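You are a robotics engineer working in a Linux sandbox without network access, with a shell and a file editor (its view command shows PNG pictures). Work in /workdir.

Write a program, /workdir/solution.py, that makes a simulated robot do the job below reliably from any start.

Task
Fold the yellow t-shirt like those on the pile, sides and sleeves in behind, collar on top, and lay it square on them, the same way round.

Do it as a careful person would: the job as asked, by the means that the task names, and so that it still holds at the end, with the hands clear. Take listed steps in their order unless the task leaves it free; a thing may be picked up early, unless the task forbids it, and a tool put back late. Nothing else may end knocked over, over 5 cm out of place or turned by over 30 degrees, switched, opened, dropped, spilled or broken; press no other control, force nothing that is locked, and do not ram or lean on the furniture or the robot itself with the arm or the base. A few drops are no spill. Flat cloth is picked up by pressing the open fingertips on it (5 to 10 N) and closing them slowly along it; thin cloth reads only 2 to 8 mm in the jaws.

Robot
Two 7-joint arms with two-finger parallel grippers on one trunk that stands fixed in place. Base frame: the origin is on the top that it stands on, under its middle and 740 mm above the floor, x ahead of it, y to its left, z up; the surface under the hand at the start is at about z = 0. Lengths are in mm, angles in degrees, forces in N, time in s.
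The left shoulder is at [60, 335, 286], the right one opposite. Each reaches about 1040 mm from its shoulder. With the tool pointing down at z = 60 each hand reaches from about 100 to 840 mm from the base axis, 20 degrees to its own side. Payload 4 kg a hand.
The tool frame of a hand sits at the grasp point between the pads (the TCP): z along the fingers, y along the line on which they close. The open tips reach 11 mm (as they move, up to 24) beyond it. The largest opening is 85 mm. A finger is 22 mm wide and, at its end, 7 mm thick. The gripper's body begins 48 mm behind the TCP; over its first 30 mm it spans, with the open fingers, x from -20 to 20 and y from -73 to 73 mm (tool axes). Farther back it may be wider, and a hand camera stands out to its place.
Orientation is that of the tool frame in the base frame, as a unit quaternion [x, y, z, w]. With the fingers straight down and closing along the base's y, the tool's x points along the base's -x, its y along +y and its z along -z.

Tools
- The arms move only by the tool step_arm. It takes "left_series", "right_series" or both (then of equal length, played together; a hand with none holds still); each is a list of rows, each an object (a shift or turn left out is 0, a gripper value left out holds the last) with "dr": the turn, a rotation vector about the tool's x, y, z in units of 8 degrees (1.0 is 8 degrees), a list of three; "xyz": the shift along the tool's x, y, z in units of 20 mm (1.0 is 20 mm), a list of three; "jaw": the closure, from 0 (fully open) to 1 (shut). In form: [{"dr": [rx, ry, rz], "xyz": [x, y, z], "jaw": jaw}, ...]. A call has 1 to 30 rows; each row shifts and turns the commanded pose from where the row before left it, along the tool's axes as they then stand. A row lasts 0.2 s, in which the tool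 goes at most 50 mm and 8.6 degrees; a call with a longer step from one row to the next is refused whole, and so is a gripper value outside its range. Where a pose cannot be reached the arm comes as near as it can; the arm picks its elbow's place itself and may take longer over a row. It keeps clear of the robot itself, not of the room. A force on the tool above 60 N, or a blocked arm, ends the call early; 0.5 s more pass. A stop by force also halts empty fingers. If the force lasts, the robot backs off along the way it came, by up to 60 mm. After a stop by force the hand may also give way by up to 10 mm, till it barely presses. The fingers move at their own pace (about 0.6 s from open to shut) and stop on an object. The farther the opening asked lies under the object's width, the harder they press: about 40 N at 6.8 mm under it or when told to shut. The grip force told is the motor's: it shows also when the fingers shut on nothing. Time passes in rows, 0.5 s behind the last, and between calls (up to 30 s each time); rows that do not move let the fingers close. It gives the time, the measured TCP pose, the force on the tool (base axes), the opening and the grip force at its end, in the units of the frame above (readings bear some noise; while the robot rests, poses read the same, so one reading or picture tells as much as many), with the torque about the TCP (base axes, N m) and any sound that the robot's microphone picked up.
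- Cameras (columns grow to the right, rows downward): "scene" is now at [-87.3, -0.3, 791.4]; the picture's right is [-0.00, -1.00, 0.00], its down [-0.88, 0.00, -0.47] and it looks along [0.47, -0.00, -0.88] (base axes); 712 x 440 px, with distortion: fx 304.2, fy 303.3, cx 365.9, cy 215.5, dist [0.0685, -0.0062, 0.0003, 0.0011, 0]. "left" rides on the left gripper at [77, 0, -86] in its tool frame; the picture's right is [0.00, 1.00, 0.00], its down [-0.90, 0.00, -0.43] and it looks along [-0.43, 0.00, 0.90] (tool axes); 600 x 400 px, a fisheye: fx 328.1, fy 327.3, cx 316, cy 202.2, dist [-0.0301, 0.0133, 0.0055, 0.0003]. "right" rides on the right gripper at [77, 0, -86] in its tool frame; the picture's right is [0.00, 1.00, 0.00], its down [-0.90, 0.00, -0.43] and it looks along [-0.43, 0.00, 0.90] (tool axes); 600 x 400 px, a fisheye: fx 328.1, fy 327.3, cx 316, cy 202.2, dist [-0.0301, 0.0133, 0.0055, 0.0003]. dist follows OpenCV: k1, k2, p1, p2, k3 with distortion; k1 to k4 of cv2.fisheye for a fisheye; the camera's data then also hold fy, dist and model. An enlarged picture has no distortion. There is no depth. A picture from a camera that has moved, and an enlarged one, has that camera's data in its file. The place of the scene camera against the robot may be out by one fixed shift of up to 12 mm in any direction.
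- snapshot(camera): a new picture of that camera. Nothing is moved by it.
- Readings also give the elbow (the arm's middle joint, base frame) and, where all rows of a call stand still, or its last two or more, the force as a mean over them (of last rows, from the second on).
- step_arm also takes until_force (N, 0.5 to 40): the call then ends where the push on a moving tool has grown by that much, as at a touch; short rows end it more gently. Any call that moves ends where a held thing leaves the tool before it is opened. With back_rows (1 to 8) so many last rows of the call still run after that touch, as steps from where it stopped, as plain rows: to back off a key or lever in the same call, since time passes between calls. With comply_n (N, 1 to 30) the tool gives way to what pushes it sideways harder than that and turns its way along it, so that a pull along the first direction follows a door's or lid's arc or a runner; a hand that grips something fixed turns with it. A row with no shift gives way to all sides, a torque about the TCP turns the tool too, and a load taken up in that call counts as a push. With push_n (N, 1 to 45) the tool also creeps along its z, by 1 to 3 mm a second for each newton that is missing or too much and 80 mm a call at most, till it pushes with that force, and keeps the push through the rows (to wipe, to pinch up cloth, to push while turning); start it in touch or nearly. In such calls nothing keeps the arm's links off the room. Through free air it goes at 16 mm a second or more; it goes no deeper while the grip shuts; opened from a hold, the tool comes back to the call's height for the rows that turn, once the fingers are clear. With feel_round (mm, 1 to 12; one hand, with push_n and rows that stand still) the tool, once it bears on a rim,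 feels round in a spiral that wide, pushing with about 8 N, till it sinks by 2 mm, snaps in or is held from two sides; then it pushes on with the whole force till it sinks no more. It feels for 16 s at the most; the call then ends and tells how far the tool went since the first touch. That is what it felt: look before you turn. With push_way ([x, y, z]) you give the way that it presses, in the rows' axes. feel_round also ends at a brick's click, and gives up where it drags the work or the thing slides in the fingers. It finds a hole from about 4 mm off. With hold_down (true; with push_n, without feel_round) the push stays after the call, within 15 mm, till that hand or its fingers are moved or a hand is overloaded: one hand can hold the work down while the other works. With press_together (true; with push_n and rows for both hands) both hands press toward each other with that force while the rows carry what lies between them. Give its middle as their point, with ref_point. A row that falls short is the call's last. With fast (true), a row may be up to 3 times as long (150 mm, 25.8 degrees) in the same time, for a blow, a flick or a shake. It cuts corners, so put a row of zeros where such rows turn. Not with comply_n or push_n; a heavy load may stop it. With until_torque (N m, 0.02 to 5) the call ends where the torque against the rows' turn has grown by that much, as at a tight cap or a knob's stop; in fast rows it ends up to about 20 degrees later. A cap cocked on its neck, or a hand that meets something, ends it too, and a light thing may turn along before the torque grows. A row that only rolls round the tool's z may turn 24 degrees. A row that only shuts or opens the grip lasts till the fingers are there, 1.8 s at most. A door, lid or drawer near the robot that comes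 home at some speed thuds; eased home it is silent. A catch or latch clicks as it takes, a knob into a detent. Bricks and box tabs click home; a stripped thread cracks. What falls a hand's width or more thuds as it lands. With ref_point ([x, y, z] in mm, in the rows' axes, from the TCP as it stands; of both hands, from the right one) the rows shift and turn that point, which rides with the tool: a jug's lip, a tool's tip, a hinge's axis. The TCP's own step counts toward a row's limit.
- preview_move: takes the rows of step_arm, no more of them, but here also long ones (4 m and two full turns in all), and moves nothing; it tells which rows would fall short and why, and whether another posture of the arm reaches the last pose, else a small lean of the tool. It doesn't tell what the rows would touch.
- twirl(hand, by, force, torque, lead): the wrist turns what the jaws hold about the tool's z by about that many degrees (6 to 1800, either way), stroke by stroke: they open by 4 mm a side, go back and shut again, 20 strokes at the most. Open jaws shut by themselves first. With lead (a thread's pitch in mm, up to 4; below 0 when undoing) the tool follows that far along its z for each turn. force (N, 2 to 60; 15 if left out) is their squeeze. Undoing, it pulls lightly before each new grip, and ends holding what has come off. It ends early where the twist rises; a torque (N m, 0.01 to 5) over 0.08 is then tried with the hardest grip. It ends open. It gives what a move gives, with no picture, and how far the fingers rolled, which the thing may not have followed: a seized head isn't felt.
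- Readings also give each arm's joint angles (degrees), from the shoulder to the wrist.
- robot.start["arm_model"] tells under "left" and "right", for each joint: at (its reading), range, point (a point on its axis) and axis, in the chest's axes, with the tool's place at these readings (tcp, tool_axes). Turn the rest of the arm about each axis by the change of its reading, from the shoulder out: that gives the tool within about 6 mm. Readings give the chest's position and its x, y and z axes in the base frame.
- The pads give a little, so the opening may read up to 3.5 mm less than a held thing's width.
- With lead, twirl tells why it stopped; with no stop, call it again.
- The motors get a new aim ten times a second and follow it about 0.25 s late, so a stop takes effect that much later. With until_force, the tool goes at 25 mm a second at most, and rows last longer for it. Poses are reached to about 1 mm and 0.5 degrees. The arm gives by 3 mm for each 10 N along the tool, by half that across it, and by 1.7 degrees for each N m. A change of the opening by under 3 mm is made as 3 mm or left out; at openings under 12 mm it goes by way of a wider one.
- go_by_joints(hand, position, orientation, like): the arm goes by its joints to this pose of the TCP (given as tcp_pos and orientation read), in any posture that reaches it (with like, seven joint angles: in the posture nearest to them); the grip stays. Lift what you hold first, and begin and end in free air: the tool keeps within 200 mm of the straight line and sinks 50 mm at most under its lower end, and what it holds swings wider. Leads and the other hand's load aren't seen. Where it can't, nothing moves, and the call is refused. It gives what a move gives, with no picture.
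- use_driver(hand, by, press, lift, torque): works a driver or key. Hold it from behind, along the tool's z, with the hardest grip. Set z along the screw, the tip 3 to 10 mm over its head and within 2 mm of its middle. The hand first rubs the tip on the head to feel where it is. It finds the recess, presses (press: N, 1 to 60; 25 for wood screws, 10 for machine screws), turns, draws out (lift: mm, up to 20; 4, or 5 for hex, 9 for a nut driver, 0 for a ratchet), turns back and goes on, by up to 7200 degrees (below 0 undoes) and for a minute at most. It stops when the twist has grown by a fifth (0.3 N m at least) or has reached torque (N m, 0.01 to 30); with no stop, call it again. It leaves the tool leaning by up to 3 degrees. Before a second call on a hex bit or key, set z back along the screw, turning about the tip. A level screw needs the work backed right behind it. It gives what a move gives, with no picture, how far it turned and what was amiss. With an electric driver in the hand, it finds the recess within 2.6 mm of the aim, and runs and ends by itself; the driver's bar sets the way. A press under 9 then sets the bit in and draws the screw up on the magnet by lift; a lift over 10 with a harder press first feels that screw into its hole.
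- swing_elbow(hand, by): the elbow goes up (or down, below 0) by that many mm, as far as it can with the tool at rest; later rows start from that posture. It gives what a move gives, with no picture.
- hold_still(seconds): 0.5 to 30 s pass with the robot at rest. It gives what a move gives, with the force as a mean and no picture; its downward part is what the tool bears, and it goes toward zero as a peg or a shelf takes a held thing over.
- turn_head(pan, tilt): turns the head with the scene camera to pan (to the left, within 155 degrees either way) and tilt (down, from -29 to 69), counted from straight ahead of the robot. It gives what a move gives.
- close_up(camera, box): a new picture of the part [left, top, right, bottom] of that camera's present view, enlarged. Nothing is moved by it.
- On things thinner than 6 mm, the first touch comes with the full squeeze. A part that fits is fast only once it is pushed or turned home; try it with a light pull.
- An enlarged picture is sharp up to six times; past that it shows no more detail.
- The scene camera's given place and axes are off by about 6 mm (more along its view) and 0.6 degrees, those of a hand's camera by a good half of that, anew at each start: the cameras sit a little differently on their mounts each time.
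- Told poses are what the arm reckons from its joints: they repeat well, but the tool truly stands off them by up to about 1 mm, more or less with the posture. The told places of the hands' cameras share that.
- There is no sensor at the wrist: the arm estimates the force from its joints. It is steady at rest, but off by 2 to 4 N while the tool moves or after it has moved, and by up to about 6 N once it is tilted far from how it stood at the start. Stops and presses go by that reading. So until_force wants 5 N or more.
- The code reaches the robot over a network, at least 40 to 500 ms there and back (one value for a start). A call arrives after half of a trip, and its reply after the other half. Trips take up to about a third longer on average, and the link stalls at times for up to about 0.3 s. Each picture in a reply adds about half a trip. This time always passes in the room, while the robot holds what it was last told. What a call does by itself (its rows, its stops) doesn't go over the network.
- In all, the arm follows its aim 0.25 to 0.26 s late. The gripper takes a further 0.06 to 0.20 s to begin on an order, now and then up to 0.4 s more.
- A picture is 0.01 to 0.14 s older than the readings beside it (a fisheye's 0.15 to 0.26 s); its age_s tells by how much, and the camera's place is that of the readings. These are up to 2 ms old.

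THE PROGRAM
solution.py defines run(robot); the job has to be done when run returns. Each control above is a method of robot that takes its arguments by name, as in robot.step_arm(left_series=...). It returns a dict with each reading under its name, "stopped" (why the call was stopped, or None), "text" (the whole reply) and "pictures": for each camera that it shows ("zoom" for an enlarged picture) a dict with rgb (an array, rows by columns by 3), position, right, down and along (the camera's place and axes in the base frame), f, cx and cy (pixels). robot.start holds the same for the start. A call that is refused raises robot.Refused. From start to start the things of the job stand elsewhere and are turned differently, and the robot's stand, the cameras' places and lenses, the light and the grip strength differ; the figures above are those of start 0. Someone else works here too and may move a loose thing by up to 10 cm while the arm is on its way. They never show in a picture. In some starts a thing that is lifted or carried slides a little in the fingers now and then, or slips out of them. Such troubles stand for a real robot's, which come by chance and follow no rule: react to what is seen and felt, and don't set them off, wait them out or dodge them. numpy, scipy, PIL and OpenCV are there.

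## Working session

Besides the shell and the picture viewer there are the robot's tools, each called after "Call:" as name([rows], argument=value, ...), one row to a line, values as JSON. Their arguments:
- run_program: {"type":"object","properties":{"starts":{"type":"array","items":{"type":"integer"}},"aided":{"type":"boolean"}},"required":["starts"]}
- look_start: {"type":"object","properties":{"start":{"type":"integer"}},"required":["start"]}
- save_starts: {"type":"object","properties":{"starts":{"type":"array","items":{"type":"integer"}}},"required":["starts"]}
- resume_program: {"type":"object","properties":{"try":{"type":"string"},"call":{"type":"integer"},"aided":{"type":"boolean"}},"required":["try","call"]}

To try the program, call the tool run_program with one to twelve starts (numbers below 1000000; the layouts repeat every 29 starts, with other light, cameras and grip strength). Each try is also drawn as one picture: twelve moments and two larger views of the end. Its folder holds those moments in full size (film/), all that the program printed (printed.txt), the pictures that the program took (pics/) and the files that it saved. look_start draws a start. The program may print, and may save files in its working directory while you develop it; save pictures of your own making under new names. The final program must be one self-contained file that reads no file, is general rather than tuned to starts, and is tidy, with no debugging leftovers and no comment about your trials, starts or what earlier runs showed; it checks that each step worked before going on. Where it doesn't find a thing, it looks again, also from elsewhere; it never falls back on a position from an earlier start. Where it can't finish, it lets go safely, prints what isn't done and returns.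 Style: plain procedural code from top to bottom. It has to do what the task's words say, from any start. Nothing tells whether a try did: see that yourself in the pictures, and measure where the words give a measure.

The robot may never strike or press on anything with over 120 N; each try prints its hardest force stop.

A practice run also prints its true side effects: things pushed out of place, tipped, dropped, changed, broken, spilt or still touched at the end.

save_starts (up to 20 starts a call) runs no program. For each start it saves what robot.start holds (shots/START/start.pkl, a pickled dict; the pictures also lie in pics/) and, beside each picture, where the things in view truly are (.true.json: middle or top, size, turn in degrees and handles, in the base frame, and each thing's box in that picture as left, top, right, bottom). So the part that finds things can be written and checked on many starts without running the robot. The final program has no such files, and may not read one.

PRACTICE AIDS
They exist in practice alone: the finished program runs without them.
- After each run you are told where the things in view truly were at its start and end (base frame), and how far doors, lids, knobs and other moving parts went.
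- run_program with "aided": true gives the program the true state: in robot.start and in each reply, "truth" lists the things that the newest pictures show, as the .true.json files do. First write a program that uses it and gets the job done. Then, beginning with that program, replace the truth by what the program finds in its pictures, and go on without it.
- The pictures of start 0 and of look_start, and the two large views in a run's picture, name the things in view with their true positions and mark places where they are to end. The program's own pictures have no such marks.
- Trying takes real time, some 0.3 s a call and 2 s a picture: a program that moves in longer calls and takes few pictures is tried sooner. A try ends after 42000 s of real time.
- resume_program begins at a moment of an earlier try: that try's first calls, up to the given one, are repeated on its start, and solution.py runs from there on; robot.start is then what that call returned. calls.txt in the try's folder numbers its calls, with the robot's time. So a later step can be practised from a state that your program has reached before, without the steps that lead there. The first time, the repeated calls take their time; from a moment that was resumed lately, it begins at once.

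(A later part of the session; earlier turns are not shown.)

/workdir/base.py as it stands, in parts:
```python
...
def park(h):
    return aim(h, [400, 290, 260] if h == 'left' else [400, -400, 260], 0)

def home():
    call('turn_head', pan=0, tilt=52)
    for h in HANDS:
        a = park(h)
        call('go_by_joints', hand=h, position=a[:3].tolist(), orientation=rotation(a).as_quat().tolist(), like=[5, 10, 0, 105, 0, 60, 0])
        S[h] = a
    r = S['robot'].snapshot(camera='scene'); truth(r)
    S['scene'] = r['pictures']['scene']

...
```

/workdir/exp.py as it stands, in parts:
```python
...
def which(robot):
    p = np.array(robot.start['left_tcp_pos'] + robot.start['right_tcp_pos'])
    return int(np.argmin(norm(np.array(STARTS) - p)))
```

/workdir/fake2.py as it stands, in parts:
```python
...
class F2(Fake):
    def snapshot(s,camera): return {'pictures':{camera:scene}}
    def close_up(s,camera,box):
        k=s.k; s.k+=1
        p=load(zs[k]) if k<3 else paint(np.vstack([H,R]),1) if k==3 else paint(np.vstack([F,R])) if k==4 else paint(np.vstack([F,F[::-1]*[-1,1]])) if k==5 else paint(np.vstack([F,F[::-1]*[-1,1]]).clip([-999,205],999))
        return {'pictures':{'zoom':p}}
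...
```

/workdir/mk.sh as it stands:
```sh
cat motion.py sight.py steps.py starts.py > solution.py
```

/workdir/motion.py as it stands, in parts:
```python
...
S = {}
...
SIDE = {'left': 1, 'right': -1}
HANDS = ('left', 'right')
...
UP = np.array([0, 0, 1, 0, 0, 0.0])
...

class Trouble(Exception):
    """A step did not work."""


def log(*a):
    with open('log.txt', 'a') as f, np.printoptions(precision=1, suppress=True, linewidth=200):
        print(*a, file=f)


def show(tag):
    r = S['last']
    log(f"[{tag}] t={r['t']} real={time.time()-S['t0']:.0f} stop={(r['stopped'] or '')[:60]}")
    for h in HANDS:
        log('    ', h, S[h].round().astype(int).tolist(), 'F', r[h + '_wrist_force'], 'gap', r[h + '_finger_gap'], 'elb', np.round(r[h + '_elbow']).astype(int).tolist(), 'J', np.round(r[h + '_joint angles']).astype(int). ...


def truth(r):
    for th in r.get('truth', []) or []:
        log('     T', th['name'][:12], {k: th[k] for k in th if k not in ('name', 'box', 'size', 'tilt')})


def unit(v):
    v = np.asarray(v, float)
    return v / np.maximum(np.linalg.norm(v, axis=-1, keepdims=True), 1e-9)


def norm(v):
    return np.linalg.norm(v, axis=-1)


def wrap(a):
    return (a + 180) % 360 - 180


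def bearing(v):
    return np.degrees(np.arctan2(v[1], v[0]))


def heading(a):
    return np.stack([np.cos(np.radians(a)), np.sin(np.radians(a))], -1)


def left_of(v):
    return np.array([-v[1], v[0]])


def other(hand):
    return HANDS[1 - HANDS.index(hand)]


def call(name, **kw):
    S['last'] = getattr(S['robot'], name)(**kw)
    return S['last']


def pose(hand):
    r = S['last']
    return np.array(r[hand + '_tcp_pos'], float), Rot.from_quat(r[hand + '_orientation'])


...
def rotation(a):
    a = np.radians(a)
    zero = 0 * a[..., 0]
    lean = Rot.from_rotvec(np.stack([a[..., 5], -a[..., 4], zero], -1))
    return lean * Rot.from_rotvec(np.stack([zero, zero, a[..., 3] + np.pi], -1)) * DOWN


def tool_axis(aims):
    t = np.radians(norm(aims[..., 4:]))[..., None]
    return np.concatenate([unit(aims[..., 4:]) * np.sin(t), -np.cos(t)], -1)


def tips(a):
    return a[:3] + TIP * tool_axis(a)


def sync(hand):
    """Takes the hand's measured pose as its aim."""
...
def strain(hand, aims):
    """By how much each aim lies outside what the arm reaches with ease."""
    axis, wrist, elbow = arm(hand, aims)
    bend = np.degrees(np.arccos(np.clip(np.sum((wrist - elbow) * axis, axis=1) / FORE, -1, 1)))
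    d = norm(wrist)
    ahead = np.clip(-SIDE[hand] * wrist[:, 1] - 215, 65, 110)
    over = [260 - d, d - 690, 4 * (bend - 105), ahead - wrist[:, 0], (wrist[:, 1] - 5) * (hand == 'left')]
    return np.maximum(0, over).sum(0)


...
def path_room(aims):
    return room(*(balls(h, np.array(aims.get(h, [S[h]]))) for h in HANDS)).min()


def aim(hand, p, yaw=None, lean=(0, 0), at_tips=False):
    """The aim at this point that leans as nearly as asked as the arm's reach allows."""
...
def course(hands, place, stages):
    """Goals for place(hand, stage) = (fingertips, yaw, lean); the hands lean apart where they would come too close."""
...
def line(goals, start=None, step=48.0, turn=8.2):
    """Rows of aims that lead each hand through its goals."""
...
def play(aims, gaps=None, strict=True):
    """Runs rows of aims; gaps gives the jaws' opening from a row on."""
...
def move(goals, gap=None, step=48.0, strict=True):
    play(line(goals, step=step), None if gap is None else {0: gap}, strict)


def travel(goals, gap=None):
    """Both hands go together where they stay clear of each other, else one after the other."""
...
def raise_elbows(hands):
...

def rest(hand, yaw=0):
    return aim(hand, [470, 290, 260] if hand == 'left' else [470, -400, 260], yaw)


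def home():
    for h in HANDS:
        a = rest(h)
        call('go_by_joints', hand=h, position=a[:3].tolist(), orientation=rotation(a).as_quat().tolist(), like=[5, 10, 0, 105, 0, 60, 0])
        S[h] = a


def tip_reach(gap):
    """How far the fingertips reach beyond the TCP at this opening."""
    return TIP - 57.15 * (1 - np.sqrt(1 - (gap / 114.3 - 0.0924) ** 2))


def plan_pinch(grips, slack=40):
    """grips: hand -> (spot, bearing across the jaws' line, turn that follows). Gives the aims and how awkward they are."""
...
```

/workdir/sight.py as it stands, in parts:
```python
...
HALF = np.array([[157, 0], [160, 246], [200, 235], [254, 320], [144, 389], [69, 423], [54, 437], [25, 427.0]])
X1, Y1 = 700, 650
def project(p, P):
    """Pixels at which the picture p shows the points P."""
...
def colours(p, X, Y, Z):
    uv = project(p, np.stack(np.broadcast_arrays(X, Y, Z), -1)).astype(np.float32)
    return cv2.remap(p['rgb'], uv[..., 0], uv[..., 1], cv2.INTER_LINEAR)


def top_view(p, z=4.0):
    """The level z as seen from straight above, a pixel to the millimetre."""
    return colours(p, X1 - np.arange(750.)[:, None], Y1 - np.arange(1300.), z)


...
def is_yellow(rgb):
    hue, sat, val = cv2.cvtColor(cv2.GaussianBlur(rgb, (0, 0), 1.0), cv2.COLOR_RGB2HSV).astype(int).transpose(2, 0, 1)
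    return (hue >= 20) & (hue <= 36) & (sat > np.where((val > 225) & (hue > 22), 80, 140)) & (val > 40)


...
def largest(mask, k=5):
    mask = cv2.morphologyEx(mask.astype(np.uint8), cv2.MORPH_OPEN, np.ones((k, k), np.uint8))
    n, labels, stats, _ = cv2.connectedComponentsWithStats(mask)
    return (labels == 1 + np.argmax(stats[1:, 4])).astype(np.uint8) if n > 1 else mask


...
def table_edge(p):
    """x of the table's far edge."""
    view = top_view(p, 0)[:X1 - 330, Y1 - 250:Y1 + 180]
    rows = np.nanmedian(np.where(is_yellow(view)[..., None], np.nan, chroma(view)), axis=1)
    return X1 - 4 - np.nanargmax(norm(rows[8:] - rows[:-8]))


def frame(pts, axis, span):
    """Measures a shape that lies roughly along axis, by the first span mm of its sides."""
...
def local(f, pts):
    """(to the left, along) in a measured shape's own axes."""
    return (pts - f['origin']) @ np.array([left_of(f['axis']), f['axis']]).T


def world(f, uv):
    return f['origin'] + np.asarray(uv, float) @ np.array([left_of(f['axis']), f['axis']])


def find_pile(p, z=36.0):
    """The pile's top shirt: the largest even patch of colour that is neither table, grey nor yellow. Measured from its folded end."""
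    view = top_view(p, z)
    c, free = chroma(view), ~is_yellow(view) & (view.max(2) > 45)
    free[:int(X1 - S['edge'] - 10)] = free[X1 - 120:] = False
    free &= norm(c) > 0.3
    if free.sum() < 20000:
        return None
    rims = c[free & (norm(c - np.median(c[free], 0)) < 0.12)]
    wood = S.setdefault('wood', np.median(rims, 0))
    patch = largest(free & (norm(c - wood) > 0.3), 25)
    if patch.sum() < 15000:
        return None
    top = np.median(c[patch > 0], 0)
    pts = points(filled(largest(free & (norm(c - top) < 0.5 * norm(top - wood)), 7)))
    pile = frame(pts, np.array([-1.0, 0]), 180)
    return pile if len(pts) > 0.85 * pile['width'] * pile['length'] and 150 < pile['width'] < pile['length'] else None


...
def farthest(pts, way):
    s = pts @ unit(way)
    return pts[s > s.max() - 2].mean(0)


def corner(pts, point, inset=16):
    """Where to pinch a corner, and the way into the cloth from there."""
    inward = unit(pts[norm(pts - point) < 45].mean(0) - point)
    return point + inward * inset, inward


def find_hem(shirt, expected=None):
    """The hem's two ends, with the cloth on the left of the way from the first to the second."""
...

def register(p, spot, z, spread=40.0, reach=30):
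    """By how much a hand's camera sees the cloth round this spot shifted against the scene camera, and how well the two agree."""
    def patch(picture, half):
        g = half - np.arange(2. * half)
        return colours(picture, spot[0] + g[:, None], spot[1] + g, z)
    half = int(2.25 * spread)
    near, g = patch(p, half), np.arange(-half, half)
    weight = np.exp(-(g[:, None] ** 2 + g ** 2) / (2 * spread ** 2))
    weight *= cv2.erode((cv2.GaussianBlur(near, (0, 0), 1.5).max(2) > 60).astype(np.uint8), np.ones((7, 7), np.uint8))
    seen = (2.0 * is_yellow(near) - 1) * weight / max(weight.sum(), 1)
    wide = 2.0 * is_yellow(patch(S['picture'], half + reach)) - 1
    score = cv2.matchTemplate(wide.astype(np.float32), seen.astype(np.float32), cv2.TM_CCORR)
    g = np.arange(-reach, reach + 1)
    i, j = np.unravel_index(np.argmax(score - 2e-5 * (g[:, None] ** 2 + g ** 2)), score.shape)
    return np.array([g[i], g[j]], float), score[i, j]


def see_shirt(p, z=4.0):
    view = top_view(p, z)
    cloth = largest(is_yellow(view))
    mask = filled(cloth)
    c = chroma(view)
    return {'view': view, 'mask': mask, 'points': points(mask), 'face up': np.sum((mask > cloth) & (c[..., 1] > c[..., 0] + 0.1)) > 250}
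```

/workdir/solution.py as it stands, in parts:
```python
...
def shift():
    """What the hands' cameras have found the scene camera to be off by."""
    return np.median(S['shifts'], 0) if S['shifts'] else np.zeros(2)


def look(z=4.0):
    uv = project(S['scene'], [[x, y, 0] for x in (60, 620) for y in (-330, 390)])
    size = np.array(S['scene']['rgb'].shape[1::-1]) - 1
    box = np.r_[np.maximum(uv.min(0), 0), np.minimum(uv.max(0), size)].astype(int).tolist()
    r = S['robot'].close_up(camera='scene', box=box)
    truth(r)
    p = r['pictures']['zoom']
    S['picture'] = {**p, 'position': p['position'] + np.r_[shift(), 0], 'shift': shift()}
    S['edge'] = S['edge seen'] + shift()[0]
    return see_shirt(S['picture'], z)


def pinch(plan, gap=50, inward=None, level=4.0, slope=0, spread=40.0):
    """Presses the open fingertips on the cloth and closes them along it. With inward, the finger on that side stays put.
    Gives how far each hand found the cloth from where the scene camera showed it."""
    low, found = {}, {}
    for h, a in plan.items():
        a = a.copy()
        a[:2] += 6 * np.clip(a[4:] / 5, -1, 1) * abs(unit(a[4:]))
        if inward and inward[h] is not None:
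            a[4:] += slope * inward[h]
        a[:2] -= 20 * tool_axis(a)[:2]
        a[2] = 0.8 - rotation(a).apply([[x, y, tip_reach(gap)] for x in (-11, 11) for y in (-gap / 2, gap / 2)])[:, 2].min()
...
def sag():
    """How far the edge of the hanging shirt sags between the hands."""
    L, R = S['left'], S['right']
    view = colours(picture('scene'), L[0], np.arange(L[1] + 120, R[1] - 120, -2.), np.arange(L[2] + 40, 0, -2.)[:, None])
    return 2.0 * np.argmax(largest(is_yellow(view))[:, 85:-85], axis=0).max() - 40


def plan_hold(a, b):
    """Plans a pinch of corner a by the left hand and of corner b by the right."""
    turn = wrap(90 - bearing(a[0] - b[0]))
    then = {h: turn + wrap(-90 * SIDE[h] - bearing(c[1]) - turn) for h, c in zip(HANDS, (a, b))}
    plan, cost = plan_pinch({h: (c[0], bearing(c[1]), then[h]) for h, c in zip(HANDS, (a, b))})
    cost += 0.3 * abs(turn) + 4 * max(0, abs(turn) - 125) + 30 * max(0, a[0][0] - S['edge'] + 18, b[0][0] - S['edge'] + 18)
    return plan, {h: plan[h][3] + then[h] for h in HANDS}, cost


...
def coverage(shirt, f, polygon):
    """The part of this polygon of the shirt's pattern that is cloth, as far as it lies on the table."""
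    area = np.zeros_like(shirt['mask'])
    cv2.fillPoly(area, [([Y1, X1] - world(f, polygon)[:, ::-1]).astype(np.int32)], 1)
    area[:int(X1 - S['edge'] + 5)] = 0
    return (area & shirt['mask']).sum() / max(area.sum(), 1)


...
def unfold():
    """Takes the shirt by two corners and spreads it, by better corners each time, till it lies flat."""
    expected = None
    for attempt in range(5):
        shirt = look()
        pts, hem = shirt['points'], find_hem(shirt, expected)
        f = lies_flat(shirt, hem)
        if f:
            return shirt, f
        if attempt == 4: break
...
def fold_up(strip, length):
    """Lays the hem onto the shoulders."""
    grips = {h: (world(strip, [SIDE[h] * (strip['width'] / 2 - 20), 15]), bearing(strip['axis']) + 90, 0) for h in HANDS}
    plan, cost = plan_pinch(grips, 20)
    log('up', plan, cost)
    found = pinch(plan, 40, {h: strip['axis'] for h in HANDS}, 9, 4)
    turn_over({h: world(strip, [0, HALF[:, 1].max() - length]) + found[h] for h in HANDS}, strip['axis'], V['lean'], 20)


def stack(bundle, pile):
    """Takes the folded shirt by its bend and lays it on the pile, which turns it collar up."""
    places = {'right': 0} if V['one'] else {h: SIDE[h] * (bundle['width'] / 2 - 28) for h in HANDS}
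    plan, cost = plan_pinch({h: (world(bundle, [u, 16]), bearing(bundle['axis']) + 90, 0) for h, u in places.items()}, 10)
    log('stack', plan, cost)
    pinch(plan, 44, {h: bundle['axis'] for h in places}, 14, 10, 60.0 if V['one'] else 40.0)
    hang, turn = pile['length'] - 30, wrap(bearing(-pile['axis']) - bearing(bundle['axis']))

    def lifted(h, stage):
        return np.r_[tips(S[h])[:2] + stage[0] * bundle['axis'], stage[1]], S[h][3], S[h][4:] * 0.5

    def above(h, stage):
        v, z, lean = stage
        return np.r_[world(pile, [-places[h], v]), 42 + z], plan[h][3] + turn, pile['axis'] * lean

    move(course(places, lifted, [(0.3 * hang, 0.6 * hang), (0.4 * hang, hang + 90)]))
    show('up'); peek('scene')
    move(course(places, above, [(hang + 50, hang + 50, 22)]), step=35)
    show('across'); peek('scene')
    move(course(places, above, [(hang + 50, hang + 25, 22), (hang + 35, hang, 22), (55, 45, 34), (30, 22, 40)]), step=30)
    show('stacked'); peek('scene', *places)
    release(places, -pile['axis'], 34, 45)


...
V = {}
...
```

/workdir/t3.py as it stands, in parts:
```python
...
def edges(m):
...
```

View /workdir/v/a.jpg

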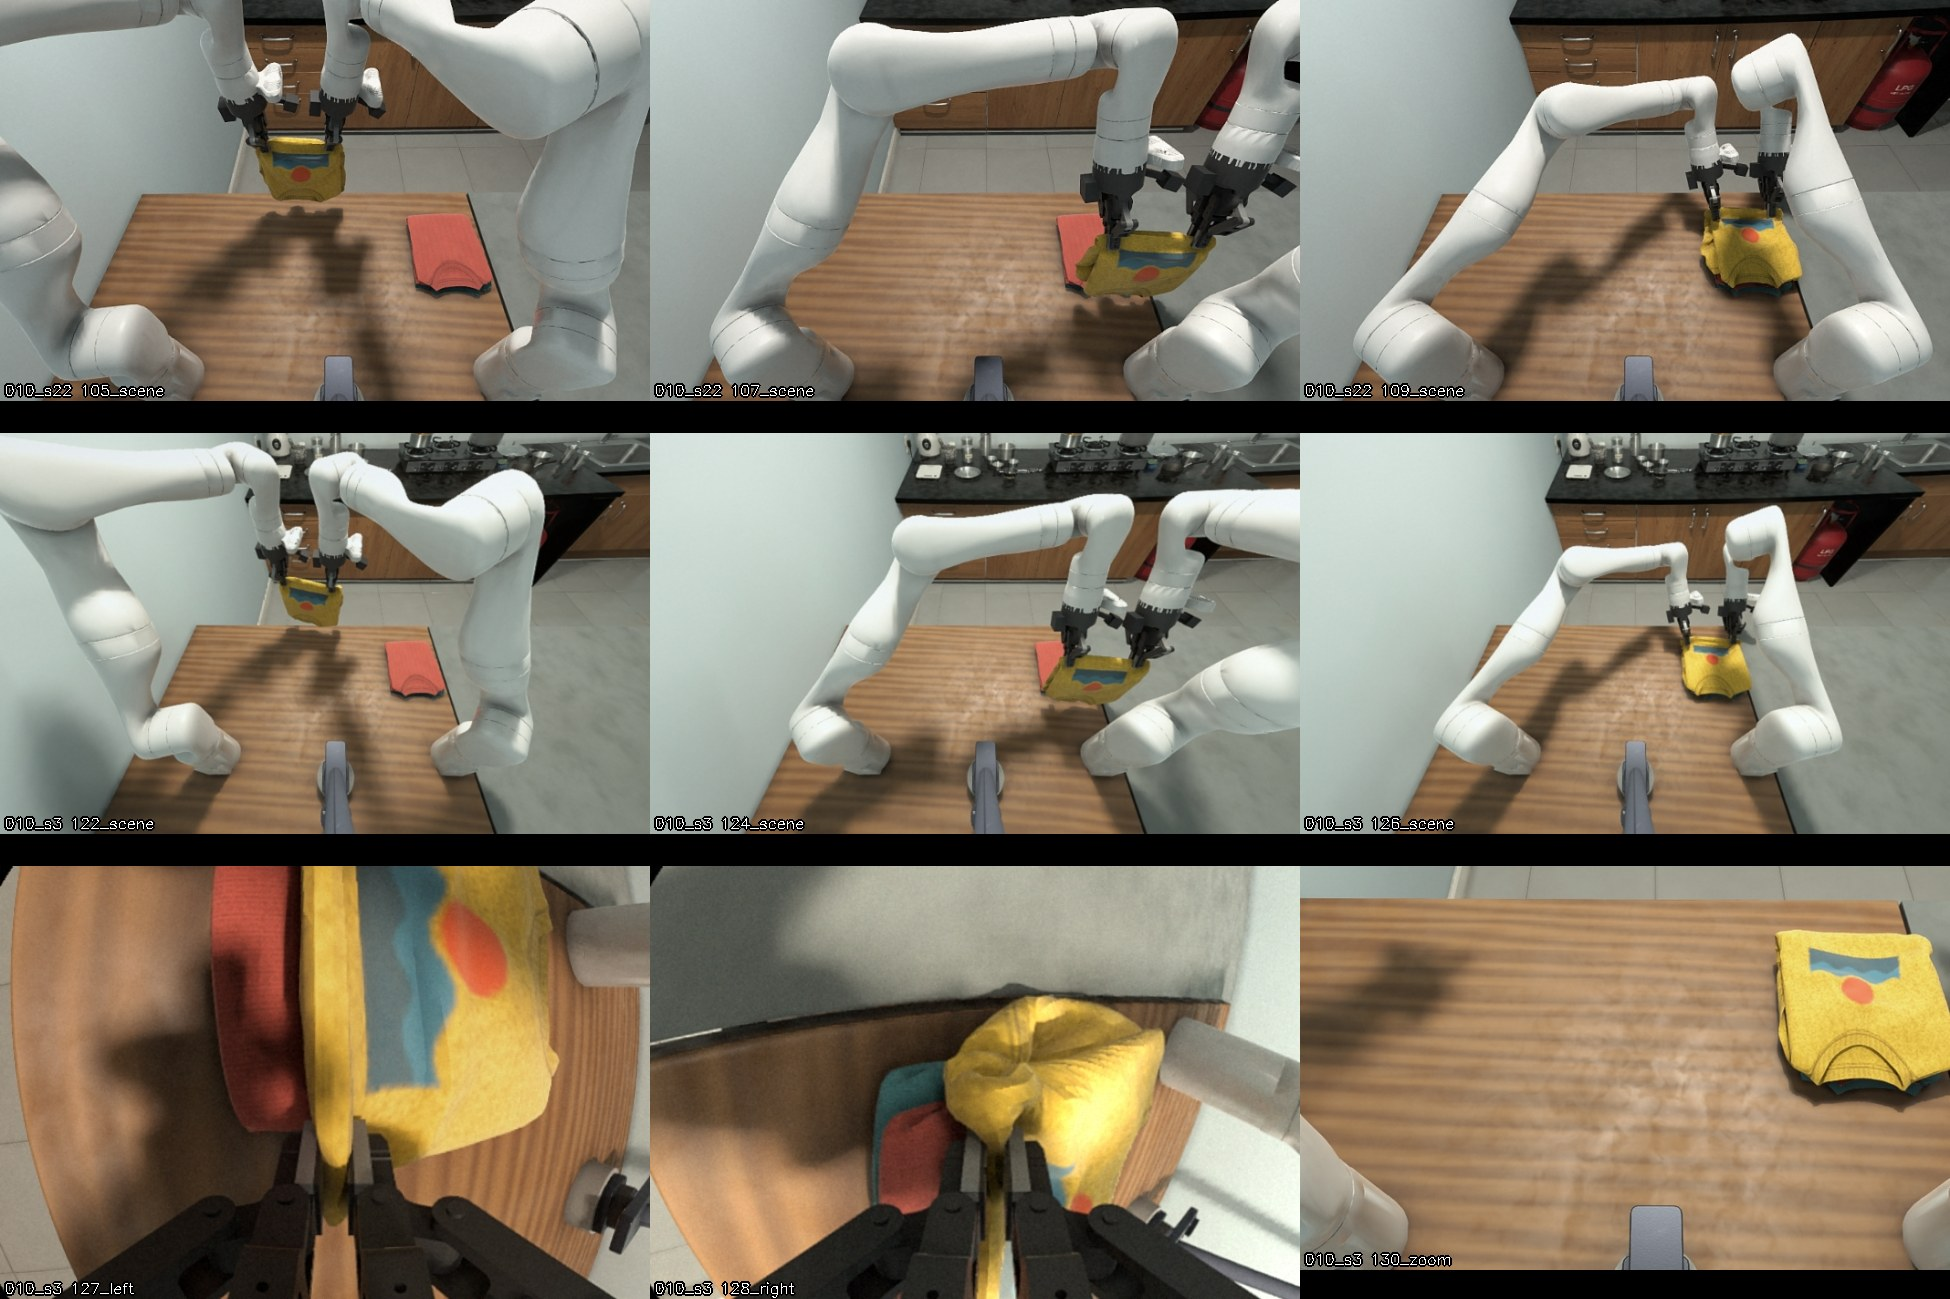

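```bash
cd /workdir; for s in 0 1 2 3 4 5 7 9 12 15 18 22; do echo "s$s $(grep -m1 'T folded red' runs/010_start$s/log.txt | cut -c20-60)"; grep -E "^(edge|pile) " runs/010_start$s/log.txt | sed -E 's/np.float64//g; s/array//g; s/([0-9]\.[0-9])[0-9]+/\1/g; s/ +/ /g; s/.axis.: \([^)]*\),//g; s/.(origin|width|length).: //g' | cut -c1-130; grep register runs/010_start$s/log.txt | sed -E 's/ +register (l|r)[a-z]+/\1/; s/\. / /g; s/\.\]/]/; s/ +/ /g' | tr '\n' ' '; echo; done; cat fake2.py
```

```text
s0  {'centre': [345.0, -381.0, 31.0], 'yaw':
edge 559 pile {([ 451.6, -375. ]),  (177.9), (215.2)} by hand {([ 461.6, -372.7]),  (171.0), (208.8)}
l [-1 -3] 0.86 r [-11 3] 0.88 l [-2 -8] 0.99 r [ 0 -1] 0.92 l [-1 -1] 0.98 r [-1 4] 0.91 l [-3 8] 0.96 r [ 1 11] 0.96 
s1  {'centre': [345.0, -331.0, 31.0], 'yaw':
edge 563 pile {([ 454.1, -325.3]),  (180.0), (213.1)} by hand {([ 463.3, -317.4]),  (170.0), (221.0)}
l [-15 -4] 0.83 r [-10 -2] 0.93 l [-8 1] 0.98 r [-9 0] 0.91 
s2  {'centre': [295.0, -431.0, 31.0], 'yaw':
edge 513 pile {([ 410.9, -429.4]),  (183.9), (217.7)} by hand {([ 408.5, -426.5]),  (176.0), (213.4)}
l [-21 5] 0.81 r [-2 -4] 0.96 l [ 1 -6] 0.99 r [-1 -4] 0.97 l [ 2 -1] 0.98 r [2 0] 0.97 
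s3  {'centre': [345.0, -281.0, 31.0], 'yaw':
edge 578 pile {([ 469. , -281.9]),  (178.1), (217.0)} by hand {([ 455.3, -275.6]),  (173.3), (213.8)}
pile {([ 449.9, -277.5]),  (177.7), (216.7)} by hand None [([-19., -2.]), ([-21., -1.]), ([-20., 3.]), ([-11., 4.]), ([-18.5, 4. ]
l [-21 7] 0.85 r [-20 0] 0.94 l [-19 -2] 0.98 r [-30 -2] 0.91 l [-2 1] 0.99 r [-1 5] 0.97 l [9 5] 0.97 r [0 2] 0.94 l [-1 3] 0.87 r [1 3] 0.96 l [2 4] 0.97 r [-5 -1] 0.96 l [ 8 -3] 0.9 r [2 0] 0.95 l [6 1] 0.98 r [1 1] 0.97 
s4  {'centre': [295.0, -431.0, 31.0], 'yaw':
edge 515 pile {([ 408.4, -435.2]),  (181.2), (216.8)} by hand {([ 416.2, -423.6]),  (172.4), (209.2)}
l [-12 0] 0.69 r [-9 5] 0.93 l [-4 2] 0.99 r [-6 2] 0.91 l [-2 3] 0.98 r [ 6 -1] 0.95 
s5  {'centre': [345.0, -381.0, 31.0], 'yaw':
edge 555 pile {([ 445.9, -378.4]),  (182.1), (218.3)} by hand {([ 457.3, -379.3]),  (169.8), (208.2)}
pile {([ 449.9, -384.9]),  (182.1), (217.7)} by hand {([ 455.3, -373.6]),  (164.5), (212.8)} [([ 3., -10.]), ([ 1., -9.]), ([ 6. ,
l [ 5 -3] 0.89 r [6 0] 0.89 l [ 3 -10] 0.99 r [ 0 -5] 0.93 l [-2 1] 0.99 r [4 3] 0.95 l [2 5] 0.95 r [4 1] 0.97 l [10 11] 0.97 r [-5 4] 0.98 l [9 5] 0.97 r [2 5] 0.95 r [ 7 -2] 0.95 
s7  {'centre': [345.0, -281.0, 31.0], 'yaw':
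edge 577 pile {([ 467. , -273.5]),  (179.6), (219.8)} by hand {([ 455.3, -276.6]),  (172.5), (213.6)}
pile {([ 453.9, -286.7]),  (179.4), (219.8)} by hand None [([-19., -19.]), ([-18., -17.]), ([-21.5, -20. ]), ([-7., -7.]), ([-5.5,
l [-18 -12] 0.89 r [-17 -13] 0.91 l [-19 -19] 0.99 r [-28 -17] 0.87 l [1 2] 0.99 r [2 6] 0.95 l [-3 -2] 0.97 r [6 6] 0.95 l [12 12] 0.99 r [-5 10] 0.96 l [13 9] 0.98 r [10 7] 0.98 r [-2 0] 0.92 
s9  {'centre': [295.0, -331.0, 31.0], 'yaw':
edge 509 pile {([ 401.1, -331.9]),  (180.5), (217.2)} by hand {([ 413.9, -325. ]),  (164.2), (216.9)}
l [-10 6] 0.85 r [0 2] 0.94 l [0 3] 0.99 r [-9 -1] 0.91 
s12  {'centre': [295.0, -331.0, 31.0], 'yaw':
edge 516 pile {([ 410.8, -318.1]),  (182.4), (216.4)} by hand {([ 412.2, -321.4]),  (170.0), (218.9)}
l [-14 -6] 0.79 r [-10 -16] 0.81 l [ -6 -13] 0.99 r [-10 -7] 0.92 
s15  {'centre': [345.0, -381.0, 31.0], 'yaw':
edge 554 pile {([ 444.2, -375.9]),  (182.3), (215.5)} by hand {([ 456.6, -378.9]),  (170.5), (208.7)}
l [ 0 -2] 0.86 r [ 6 -1] 0.91 l [ 5 -8] 0.99 r [-3 -6] 0.92 
s18  {'centre': [295.0, -431.0, 31.0], 'yaw':
edge 513 pile {([ 404.8, -430.2]),  (180.0), (216.0)} by hand {([ 405.5, -422.6]),  (174.3), (210.7)}
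l [-7 4] 0.9 r [-5 -2] 0.96 l [-4 1] 0.99 r [-9 -7] 0.96 l [-2 1] 0.99 r [-6 8] 0.98 l [ 0 -1] 0.95 r [1 5] 0.98 l [ 6 -1] 0.99 r [-3 2] 0.99 
s22  {'centre': [345.0, -281.0, 31.0], 'yaw':
edge 568 pile {([ 464.4, -287.4]),  (178.4), (217.3)} by hand None
pile {([ 452.1, -281.2]),  (178.4), (216.8)} by hand None [([-14., 6.]), ([-7., 6.]), ([-8.5, 5. ]), ([-9.5, 0. ]), ([-19. , 6.5])
l [-14 13] 0.82 r [-14 6] 0.97 l [7 0] 0.99 r [ 1 -5] 0.91 l [ 2 -1] 0.98 r [ 1 -6] 0.97 l [-10 1] 0.97 r [ 3 -5] 0.96 l [-3 1] 0.98 r [-6 -4] 0.97 l [5 5] 0.96 r [-3 -6] 0.96 l [3 7] 0.97 r [-1 -5] 0.97 
"""Kinematic dry run of the whole pipeline with real pictures for the first looks and painted shapes afterwards."""
import sys, glob, os, numpy as np, cv2, json, pickle
from fake import Fake
from tools import load
import solution as m
n=int(sys.argv[1]); d=f'runs/009_start{n}/pics/'
if os.path.exists('log.txt'): os.remove('log.txt')
zs=sorted(glob.glob(d+'*zoom.png')); scene=load(sorted(glob.glob(d+'*scene.png'))[1])
def paint(poly,hem=None):
    p=load(zs[0]); im=p['rgb']; im[:]=(150,100,60)
    x=max(135,m.S['edge']-385)-12; y=max(10,m.S['pile']['origin'][1]+360)
    W=lambda P:m.project(p,[[x+v,y+u,4] for u,v in P]).astype(np.int32)
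    cv2.fillPoly(im,[W(poly)],(230,200,50))
    if hem: cv2.polylines(im,[W([(-150,15),(150,15)])],False,(150,130,30),2)
    return p
H=m.HALF; R=H[::-1]*[-1,1]; F=np.array([[92,0],[92,412],[54,437],[25,427.]])
class F2(Fake):
    def snapshot(s,camera): return {'pictures':{camera:scene}}
    def close_up(s,camera,box):
        k=s.k; s.k+=1
        p=load(zs[k]) if k<3 else paint(np.vstack([H,R]),1) if k==3 else paint(np.vstack([F,R])) if k==4 else paint(np.vstack([F,F[::-1]*[-1,1]])) if k==5 else paint(np.vstack([F,F[::-1]*[-1,1]]).clip([-999,205],999))
        return {'pictures':{'zoom':p}}
m.register=lambda *a:(np.zeros(2),.9)
m.raise_elbows=lambda h:None
m.sag=lambda:10
r=F2(n); m.run(r)
for l in open('log.txt'):
    if not l.startswith('     T') and 'edges' not in l and 'register' not in l: print(l.split(' F [')[0].rstrip()[:250])
```

```bash
cd /workdir; mkdir -p old010; cp motion.py sight.py steps.py old010/
python - <<'E'
s=open('motion.py').read()
s=s.replace('''class Trouble(Exception):
    """A step did not work."""
''','''class Trouble(Exception):
    """A step did not work."""


class Missed(Trouble):
    """The cloth was not picked up, so that the same step may be tried again."""
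''')
s=s.replace("over = [260 - d,","over = [272 - d,")
a=s.index('def rest(hand'); b=s.index('def tip_reach')
s=s[:a]+'''def park(hands):
    """Takes the hands out of the scene camera's view, each arm in its usual posture."""
    goals = {h: aim(h, [470, 270 if h == 'left' else -400, 260], 0) for h in hands}
    for h in sorted(hands, key=lambda h: -path_room(line({h: [goals[h]]}))):
        try:
            call('go_by_joints', hand=h, position=goals[h][:3].tolist(), orientation=rotation(goals[h]).as_quat().tolist(),
                 like=[5, 10, 0, 105, 0, 60, 0])
            if S['last']['stopped'] or norm(pose(h)[0] - goals[h][:3]) > 5: log('  PARK OFF', h, S['last']['text'][:300])
            S[h] = goals[h]
            sync(h)
        except S['robot'].Refused as e:
            log('  PARK REFUSED', h, e)
            move({h: [aim(h, [max(S[h][0], 430), S[h][1], 200]), goals[h]]})
            raise_elbows([h])


'''+s[b:]
open('motion.py','w').write(s)
s=open('sight.py').read()
s=s.replace("def register(p, spot, z, spread=40.0, reach=30):","def register(p, spot, z, spread=40.0, reach=42):")
s=s.replace('''def find_pile(p''','''def border(uv, axis, at, half=6):
    """Where a shape begins and ends along one of its own axes, in a band at this place on the other."""
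    band = uv[abs(uv[:, 1 - axis] - at) <= half, axis]
    if len(band) < 100:
        raise Trouble('the shirt has not the shape that it should have')
    return np.percentile(band, [0.7, 99.3])


def find_pile(p''')
s+='''

def has_moved(p):
    """Whether this picture shows cloth where there was none at the last look."""
    was = cv2.dilate(is_yellow(top_view(S['picture'])).astype(np.uint8), np.ones((17, 17), np.uint8))
    seen = top_view(S['picture']).max(2) > 0
    n = largest(is_yellow(top_view({**p, 'position': S['picture']['position']})) & (was == 0) & seen).sum()
    log('  new cloth', n)
    return n > 600
'''
open('sight.py','w').write(s)
E
cat > steps.py <<'E'


def picture(camera):
    return S['robot'].snapshot(camera=camera)['pictures'][camera]


def peek(*cams):
    for c in cams: picture(c)


def shift():
    """What the hands' cameras have found the scene camera to be off by."""
    return np.median(S['shifts'], 0) if S['shifts'] else np.zeros(2)


def corrected(p):
    return {**p, 'position': p['position'] + np.r_[shift(), 0], 'shift': shift()}


def look(z=4.0, xs=(60, 620), ys=(-330, 390)):
    uv = project(S['scene'], [[x, y, 0] for x in xs for y in ys])
    size = np.array(S['scene']['rgb'].shape[1::-1]) - 1
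    box = np.r_[np.maximum(uv.min(0), 0), np.minimum(uv.max(0), size)].astype(int).tolist()
    r = S['robot'].close_up(camera='scene', box=box)
    truth(r)
    S['picture'] = corrected(r['pictures']['zoom'])
    S['edge'] = S['edge seen'] + shift()[0]
    return see_shirt(S['picture'], z)


def holds(hand):
    return 1.0 < S['last'][hand + '_finger_gap'] < 25


def pinch(plan, gap=50, inward=None, level=4.0, slope=0, spread=40.0):
    """Presses the open fingertips on the cloth and closes them along it. With inward, the finger on that side stays put.
    Gives how far each hand found the cloth from where the scene camera showed it."""
    low, found = {}, {}
    for h, a in plan.items():
        a = a.copy()
        a[:2] += 6 * np.clip(a[4:] / 5, -1, 1) * abs(unit(a[4:]))
        if inward:
            a[4:] += slope * inward[h]
        a[:2] -= 20 * tool_axis(a)[:2]
        a[2] = 0.8 - rotation(a).apply([[x, y, tip_reach(gap)] for x in (-11, 11) for y in (-gap / 2, gap / 2)])[:, 2].min()
        low[h] = a
    travel({h: a + 80 * UP for h, a in low.items()}, gap)
    raise_elbows(plan)
    if has_moved(picture('scene')):
        raise Missed('the shirt has been moved')
    for h in plan:
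        found[h], agreement = register(picture(h), plan[h][:2], level, spread)
        log('  register', h, found[h], round(float(agreement), 2))
        if agreement < 0.55 or abs(found[h]).max() > 40:
            raise Missed('the shirt is not where it was seen')
        if agreement > 0.96:
            S['shifts'].append(S['picture']['shift'] + found[h])
        low[h][:2] += found[h]
    move({h: [a + 20 * UP, a + 7 * UP, a] for h, a in low.items()})
    show('pressed')
    aims, gaps = {}, np.linspace(gap, 0, 5)[1:]
    for h, a in low.items():
        ease = np.clip((S['last'][h + '_wrist_force'][2] - 8) * 0.3, -1.5, 10)
        rise = [max(tip_reach(g), tip_reach(gaps[0]) + 1.05 * i) - tip_reach(gap) + ease for i, g in enumerate(gaps)]
        rise += [rise[-1] + z for z in (1.05, 2.1, 9)]
        way = np.r_[inward[h] * (gap / 2 - 2), 0, 0, 0, 0] if inward else np.zeros(6)
        aims[h] = [a + z * UP + way * min(1, (i + 1) / 4) for i, z in enumerate(rise)]
    play(aims, dict(enumerate(gaps)))
    show('pinched')
    if not all(holds(h) for h in plan):
        raise Missed('the fingers did not catch the cloth')
    return found


def release(way, gap=50, reach=10):
    """Opens the jaws, draws them off the cloth along way and parks the hands."""
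    def place(h, stage):
        out, up, upright = stage
        return tips(S[h]) + np.r_[np.multiply(way, reach * out), up], S[h][3], S[h][4:] * (1 - upright)

    move(course(HANDS, place, [(0, 1.1, 0), (0, 2.2, 0), (.4, 3.3, 0), (.8, 6, 0), (1, 25, 0), (1, 125, .4)]), gap)
    park(HANDS)
    show('clear')


def let_go():
    """After a failed step: lays what is still held down in the middle of the table and parks the hands."""
    for h in HANDS:
        sync(h)
    held = [h for h in HANDS if holds(h) and S[h][2] > 70]
    free = [h for h in HANDS if h not in held]
    if free:
        move({h: [S[h] + z * UP for z in (1.1, 2.2, 6, max(25, 160 - S[h][2]))] for h in free}, 50, strict=False)
        park(free)
    if held:
        middle, z = np.mean([S[h][:2] for h in held], 0), max(S[h][2] for h in held)
        y = max(10, S['pile']['origin'][1] + 360)
        stages = [(*middle, max(z, 330)), (440, y, max(z, 330)), (360, y, 200), (200, y, 50)]
        move(course(held, lambda h, p: (p + np.r_[S[h][:2] - middle, 0], S[h][3], np.zeros(2)), stages), strict=False)
        move({h: [S[h] + z * UP for z in (1.1, 2.2, 6, 110)] for h in held}, 50, strict=False)
        park(held)


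def sag():
    """How far the edge of the hanging shirt sags between the hands."""
    L, R = S['left'], S['right']
    view = colours(picture('scene'), L[0], np.arange(L[1] + 120, R[1] - 120, -2.), np.arange(L[2] + 40, 0, -2.)[:, None])
    return 2.0 * np.argmax(largest(is_yellow(view))[:, 85:-85], axis=0).max() - 40


def plan_hold(pts, a, b, hem):
    """Plans a pinch of corner a by the left hand and of corner b by the right.
    The hem is pinched across the side seams, any other corner from both its edges."""
    way, turn = unit(b - a), wrap(90 - bearing(a - b))
    if hem:
        inward = {h: SIDE[h] * way for h in HANDS}
        grips = {h: (c + 14 * (inward[h] + left_of(way)), bearing(left_of(way)), turn) for h, c in zip(HANDS, (a, b))}
    else:
        inward, corners = None, {h: corner(pts, c) for h, c in zip(HANDS, (a, b))}
        grips = {h: (p, bearing(v), turn + wrap(-90 * SIDE[h] - bearing(v) - turn)) for h, (p, v) in corners.items()}
    plan, cost = plan_pinch(grips, 10 if hem else 40)
    cost += 0.3 * abs(turn) + 4 * max(0, abs(turn) - 125) + 30 * max(0, max(g[0][0] for g in grips.values()) - S['edge'] + 18)
    return plan, {h: plan[h][3] + grips[h][2] for h in HANDS}, inward, cost


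def spread_out(yaws, kind, splay):
    """Lifts the shirt, lets it hang beyond the table's far edge and draws it back over that edge. Gives where the held edge lies."""
    L, R = tips(S['left'])[:2], tips(S['right'])[:2]
    start, edge = 90 + wrap(bearing(L - R) - 90), S['edge']
    span = norm(L - R) + (V['span'] if kind == 'hem' else 25)
    x = max(135, edge - {'ends': 400, 'side': 345, 'hem': 390}[kind])
    y = max(S['pile']['origin'][1] + max(360, 145 + span / 2), min(10, 160 - span / 2))

    def rising(h, z, k):
        middle = (L + R) / 2 * (1 - k) + np.array([470, y]) * k
        p = middle + SIDE[h] * heading(start + (90 - start) * k) * (norm(L - R) * (1 - k) + span * k) / 2
        return aim(h, [*p, z], S[h][3] * (1 - k) + yaws[h] * k, S[h][4:] * (1 - k), True)

    def level(h, x, z, k=0):
        return aim(h, [x, y + SIDE[h] * span / 2, z], yaws[h] + k * splay * SIDE[h], at_tips=True)

    move({h: [rising(h, z, k) for z, k in ((106, 0), (266, .33), (386, .67), (456, 1))] for h in HANDS})
    show('lifted')
    if kind == 'ends' and span < 400:
        droop = sag()
        log('sag', droop, 'span', round(span))
        span += np.clip(droop - 15, 0, 40)
    if kind == 'hem': log('sag', sag(), 'span', round(span))
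    stages = [(edge + 70, 436, 0), (edge + 50, 126, 0), (edge - 80, 51, .3), (x + 50, 24, 1), (x, 14, 1)]
    move({h: [level(h, *stage) for stage in stages] for h in HANDS})
    show('laid')
    release([-1, 0])
    return np.array([x, y])


def coverage(shirt, f, polygon):
    """The part of this polygon of the shirt's pattern that is cloth, as far as it lies on the table."""
    area = np.zeros_like(shirt['mask'])
    cv2.fillPoly(area, [([Y1, X1] - world(f, polygon)[:, ::-1]).astype(np.int32)], 1)
    area[:int(X1 - S['edge'] + 5)] = 0
    return (area & shirt['mask']).sum() / max(area.sum(), 1)


def lies_flat(shirt, hem):
    """The shirt's own axes and size if it lies spread out, face down, with its hem toward the robot."""
    if hem is None or shirt['face up'] or abs(wrap(bearing(hem[1] - hem[0]) + 90)) > 25:
        return None
    f = frame(shirt['points'], left_of(unit(hem[1] - hem[0])), 200)
    body = HALF[[0, 1, 4, 5]]
    cover = coverage(shirt, f, np.vstack([body, body[::-1] * [-1, 1]]))
    uv = local(f, shirt['points'])
    sleeves = uv[(abs(uv[:, 0]) > f['width'] / 2 + 18) & (uv[:, 1] > 190), 1]
    log('  flat?', f, round(cover, 3), 'sleeves', uv[:, 0].max().round(), uv[:, 0].min().round(), sleeves.min() if len(sleeves) else None)
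    if cover < 0.88 or not 278 < f['width'] < 340 or len(sleeves) == 0:
        return None
    by_armpits = HALF[:, 1].max() - np.clip(248 - sleeves.min(), 0, 35)
    hangs_over = world(f, [0, f['length']])[0] > S['edge'] + 8
    return {**f, 'length': by_armpits if hangs_over else f['length'] + 3}


def unfold():
    """Takes the shirt by two corners and spreads it, by better corners each time, till it lies flat."""
    expected = None
    for _ in range(7):
        shirt = look()
        pts, hem = shirt['points'], find_hem(shirt, expected)
        flat = lies_flat(shirt, hem)
        if flat:
            return flat
        hull = cv2.convexHull(pts[pts[:, 0] < S['edge'] - 4].astype(np.float32))[:, 0].astype(float)
        a, b = hull[list(np.unravel_index(np.argmax(norm(hull[:, None] - hull)), (len(hull),) * 2))]
        pairs = [('ends', a, b, 400), ('ends', b, a, 400)]
        if hem:
            way = unit(hem[1] - hem[0])
            known = [('side', farthest(hull, left_of(way) - way), hem[0], 110), ('side', hem[1], farthest(hull, left_of(way) + way), 110)]
            if 255 < norm(hem[1] - hem[0]) < 345:
                known.append(('hem', hem[0], hem[1], 0))
            pairs += [(kind, b, a, cost) if shirt['face up'] else (kind, a, b, cost) for kind, a, b, cost in known]
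        options = []
        for kind, a, b, cost in pairs:
            plan, yaws, inward, effort = plan_hold(pts, a, b, kind == 'hem' and V['B'])
            log('  option', kind, a, b, round(cost + effort))
            options.append((cost + effort, kind, plan, yaws, inward))
        _, kind, plan, yaws, inward = min(options, key=lambda o: o[0])
        log('chosen', kind, plan, yaws)
        pinch(plan, 40 if inward else 50, inward)
        laid = spread_out(yaws, kind, 0 if inward else 35)
        expected = {'hem': laid, 'side': laid + [130, 190], 'ends': None}[kind]
    raise Trouble('the shirt does not come to lie flat')


def turn_over(travels, inward, leans, level):
    """Carries the held edge over in a low arc, each hand by its own distance."""
    def place(h, k):
        return (np.r_[tips(S[h])[:2] + inward * travels[h] * k, level + 0.4 * (travels[h] + 10) * (1 - abs(2 * k - 1) ** 1.6)],
                S[h][3], S[h][4:] * (1 - k) - inward * leans[h] * k)

    move(course(HANDS, place, np.linspace(.1, 1, 10)))
    show('over')


def fold_side(flat, side):
    """Folds one side and its sleeve onto the back."""
    pts = look(6)['points']
    f, width = frame(pts, flat['axis'], 200), S['pile']['width'] - 6
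    uv = local(f, pts[pts[:, 0] < S['edge'] - 25]) * [side, 1]
    inward, gap = -side * left_of(f['axis']), V['gap']
    crease = f['width'] / 2 - (flat['width'] - width) / 2
    top = uv[(uv[:, 1] > 275) & (uv[:, 1] < 380)]
    sleeve = top[np.argmax(top[:, 0] - 0.15 * abs(top[:, 1] - 345))] - [gap / 2 - 5, 0]
    v = border(uv, 1, f['width'] / 2 - 22)[0] + V['v']
    hem = np.array([border(uv, 0, v, 10)[1] - gap / 2 + 5, v])
    far, near = HANDS[::side]
    creases = {far: crease, near: crease - V['taper']}
    if side < 0:
        creases[far] = (crease + border(uv, 0, 300, 30)[0] + width + 4) / 2
    plan, cost = plan_pinch({h: (world(f, p * [side, 1]), bearing(f['axis']), 0) for h, p in ((far, sleeve), (near, hem))}, 15)
    log('side', side, f, sleeve, hem, creases, plan, cost)
    found = pinch(plan, gap, {h: inward for h in HANDS})
    travels = {h: 2 * (world(f, [side * creases[h], 0]) + found[h] - tips(S[h])[:2]) @ inward - 10 for h in HANDS}
    turn_over(travels, inward, {far: 35, near: V['lean']}, 14)
    peek(near)
    release(inward, 30, V['reach'])


def fold_up(flat):
    """Lays the hem onto the shoulders."""
    pts = look(8)['points']
    f = frame(pts, flat['axis'], 360)
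    uv = local(f, pts)
    log('strip', f, [border(uv, 0, v).round().tolist() for v in (20, 60, 120, 200, 280, 350)])
    across = dict(zip(HANDS[::-1], border(uv, 0, 25, 10) + [20, -20]))
    grips = {h: (world(f, [u, border(uv, 1, u, 10)[0] + 14]), bearing(f['axis']) + 90, 0) for h, u in across.items()}
    plan, cost = plan_pinch(grips, 15)
    log('up', plan, cost)
    found = pinch(plan, 40, {h: f['axis'] for h in HANDS}, 9, 4)
    bend = flat['length'] - S['pile']['length'] - 4
    travels = {h: 2 * (bend - local(f, tips(S[h])[:2] - found[h])[1]) - 50 for h in HANDS}
    turn_over(travels, f['axis'], {h: 35 for h in HANDS}, 22)
    uv = local(f, look(10)['points'])
    seen = {h: border(uv, 1, u, 10)[0] for h, u in across.items()}
    pull = {h: np.clip(2 * (bend - seen[h]) - 6, -5, 60) for h in HANDS}
    log('bend', bend, seen, pull)
    move(course(HANDS, lambda h, k: (tips(S[h]) + np.r_[k * pull[h] * f['axis'], 0], S[h][3], S[h][4:]), (.5, 1)))
    peek(*HANDS)
    release(f['axis'], 30, V['reach'])


def stack(flat):
    """Takes the folded shirt by its bend and lays it on the pile, which turns it collar up."""
    pts = look(14)['points']
    f = frame(pts, flat['axis'], 160)
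    uv = local(f, pts)
    S['pile'] = pile = find_pile(corrected(picture('scene'))) or S['pile']
    across = dict(zip(HANDS[::-1], border(uv, 0, 35, 10) + [26, -26]))
    grips = {h: (world(f, [u, border(uv, 1, u, 10)[0] + 16]), bearing(f['axis']) + 90, 0) for h, u in across.items()}
    plan, cost = plan_pinch(grips, 10)
    log('bundle', f, 'pile', pile, 'stack', plan, cost)
    pinch(plan, 44, {h: f['axis'] for h in HANDS}, 14, 10)
    apart = tips(S['left'])[:2] - tips(S['right'])[:2]
    hang, turn = pile['length'] - 25, wrap(bearing(-pile['axis']) + 90 - bearing(apart))

    def lifted(h, stage):
        return np.r_[tips(S[h])[:2] + stage[0] * f['axis'], stage[1]], S[h][3], S[h][4:] * 0.5

    def above(h, stage):
        v, z, lean = stage
        return np.r_[world(pile, [-SIDE[h] * norm(apart) / 2, v]), 42 + z], plan[h][3] + turn, pile['axis'] * lean

    move(course(HANDS, lifted, [(0.3 * hang, 0.6 * hang), (0.4 * hang, hang + 90)]))
    show('up'); peek('scene')
    move(course(HANDS, above, [(hang + 45, hang + 50, 22)]), step=35)
    show('across'); peek('scene', 'right')
    move(course(HANDS, above, [(hang + 45, hang + 25, 22), (hang + 30, hang, 22), (50, 45, 34), (24, 22, 40)]), step=30)
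    show('stacked'); peek('scene')
    release(-pile['axis'], 34, 45)


def run(robot):
    S.update(robot=robot, last=robot.start, shifts=[], t0=time.time())
    i = [0, 1, 2, 3, 4, 5, 7, 9, 12, 15, 18, 22].index(which(robot))
    V.update(B=i % 4 != 3, span=12 if i % 4 == 3 else (4, 14)[i % 2], v=(14, 45)[i // 2 % 2], gap=(40, 30)[i // 4 % 2], lean=(20, 0, 35)[i % 3], reach=(40, 24)[i // 6], taper=5)
    log(V)
    for h in HANDS:
        sync(h)
    call('turn_head', pan=0, tilt=52)
    park(HANDS)
    S['scene'] = picture('scene')
    S['edge'] = S['edge seen'] = table_edge(S['scene'])
    S['pile'] = find_pile(S['scene'])
    log('edge', S['edge'], 'pile', S['pile'])
    done, flat = 0, None
    for _ in range(3):
        try:
            if done == 0:
                flat, done = unfold(), 1
                log('flat', flat)
            if done == 1:
                fold_side(flat, 1)
                done = 2
            if done == 2:
                fold_side(flat, -1)
                done = 3
            if done == 3:
                fold_up(flat)
                done = 4
            stack(flat)
            x, y = world(S['pile'], [0, 110])
            uv = local(S['pile'], look(55, (x - 170, x + 190), (y - 190, y + 170))['points'])
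            log('final', uv.min(0), uv.max(0))
            move({'right': [aim('right', [x + 10, y, 370], 0)]}, 85)
            truth(robot.snapshot(camera='right'))
            return
        except Trouble as e:
            log('TROUBLE', e); show('end'); peek('scene')
            let_go()
            if not isinstance(e, Missed):
                if done: return
                done = 0
E
sed -i 's/^m.raise_elbows=.*/m.raise_elbows=lambda h:None; m.has_moved=lambda p:False/; s/p=load(zs\[k\]) if k<3/p=load(zs[k]) if k<3/; s/if k==3 else paint(np.vstack(\[F,R\])) if k==4 else paint(np.vstack(\[F,F\[::-1\]\*\[-1,1\]\])) if k==5/if k in(3,4) else paint(np.vstack([F,R])) if k==5 else paint(np.vstack([F,F[::-1]*[-1,1]])) if k==6/' fake2.py; sh mk.sh; python fake2.py 4 2>&1 | tail -130 | cut -c1-200
```

```text
Traceback (most recent call last):
  File "/workdir/fake2.py", line 26, in <module>
    r=F2(n); m.run(r)
             ~~~~~^^^
  File "/workdir/solution.py", line 793, in run
    i = [0, 1, 2, 3, 4, 5, 7, 9, 12, 15, 18, 22].index(which(robot))
                                                       ^^^^^
NameError: name 'which' is not defined
```

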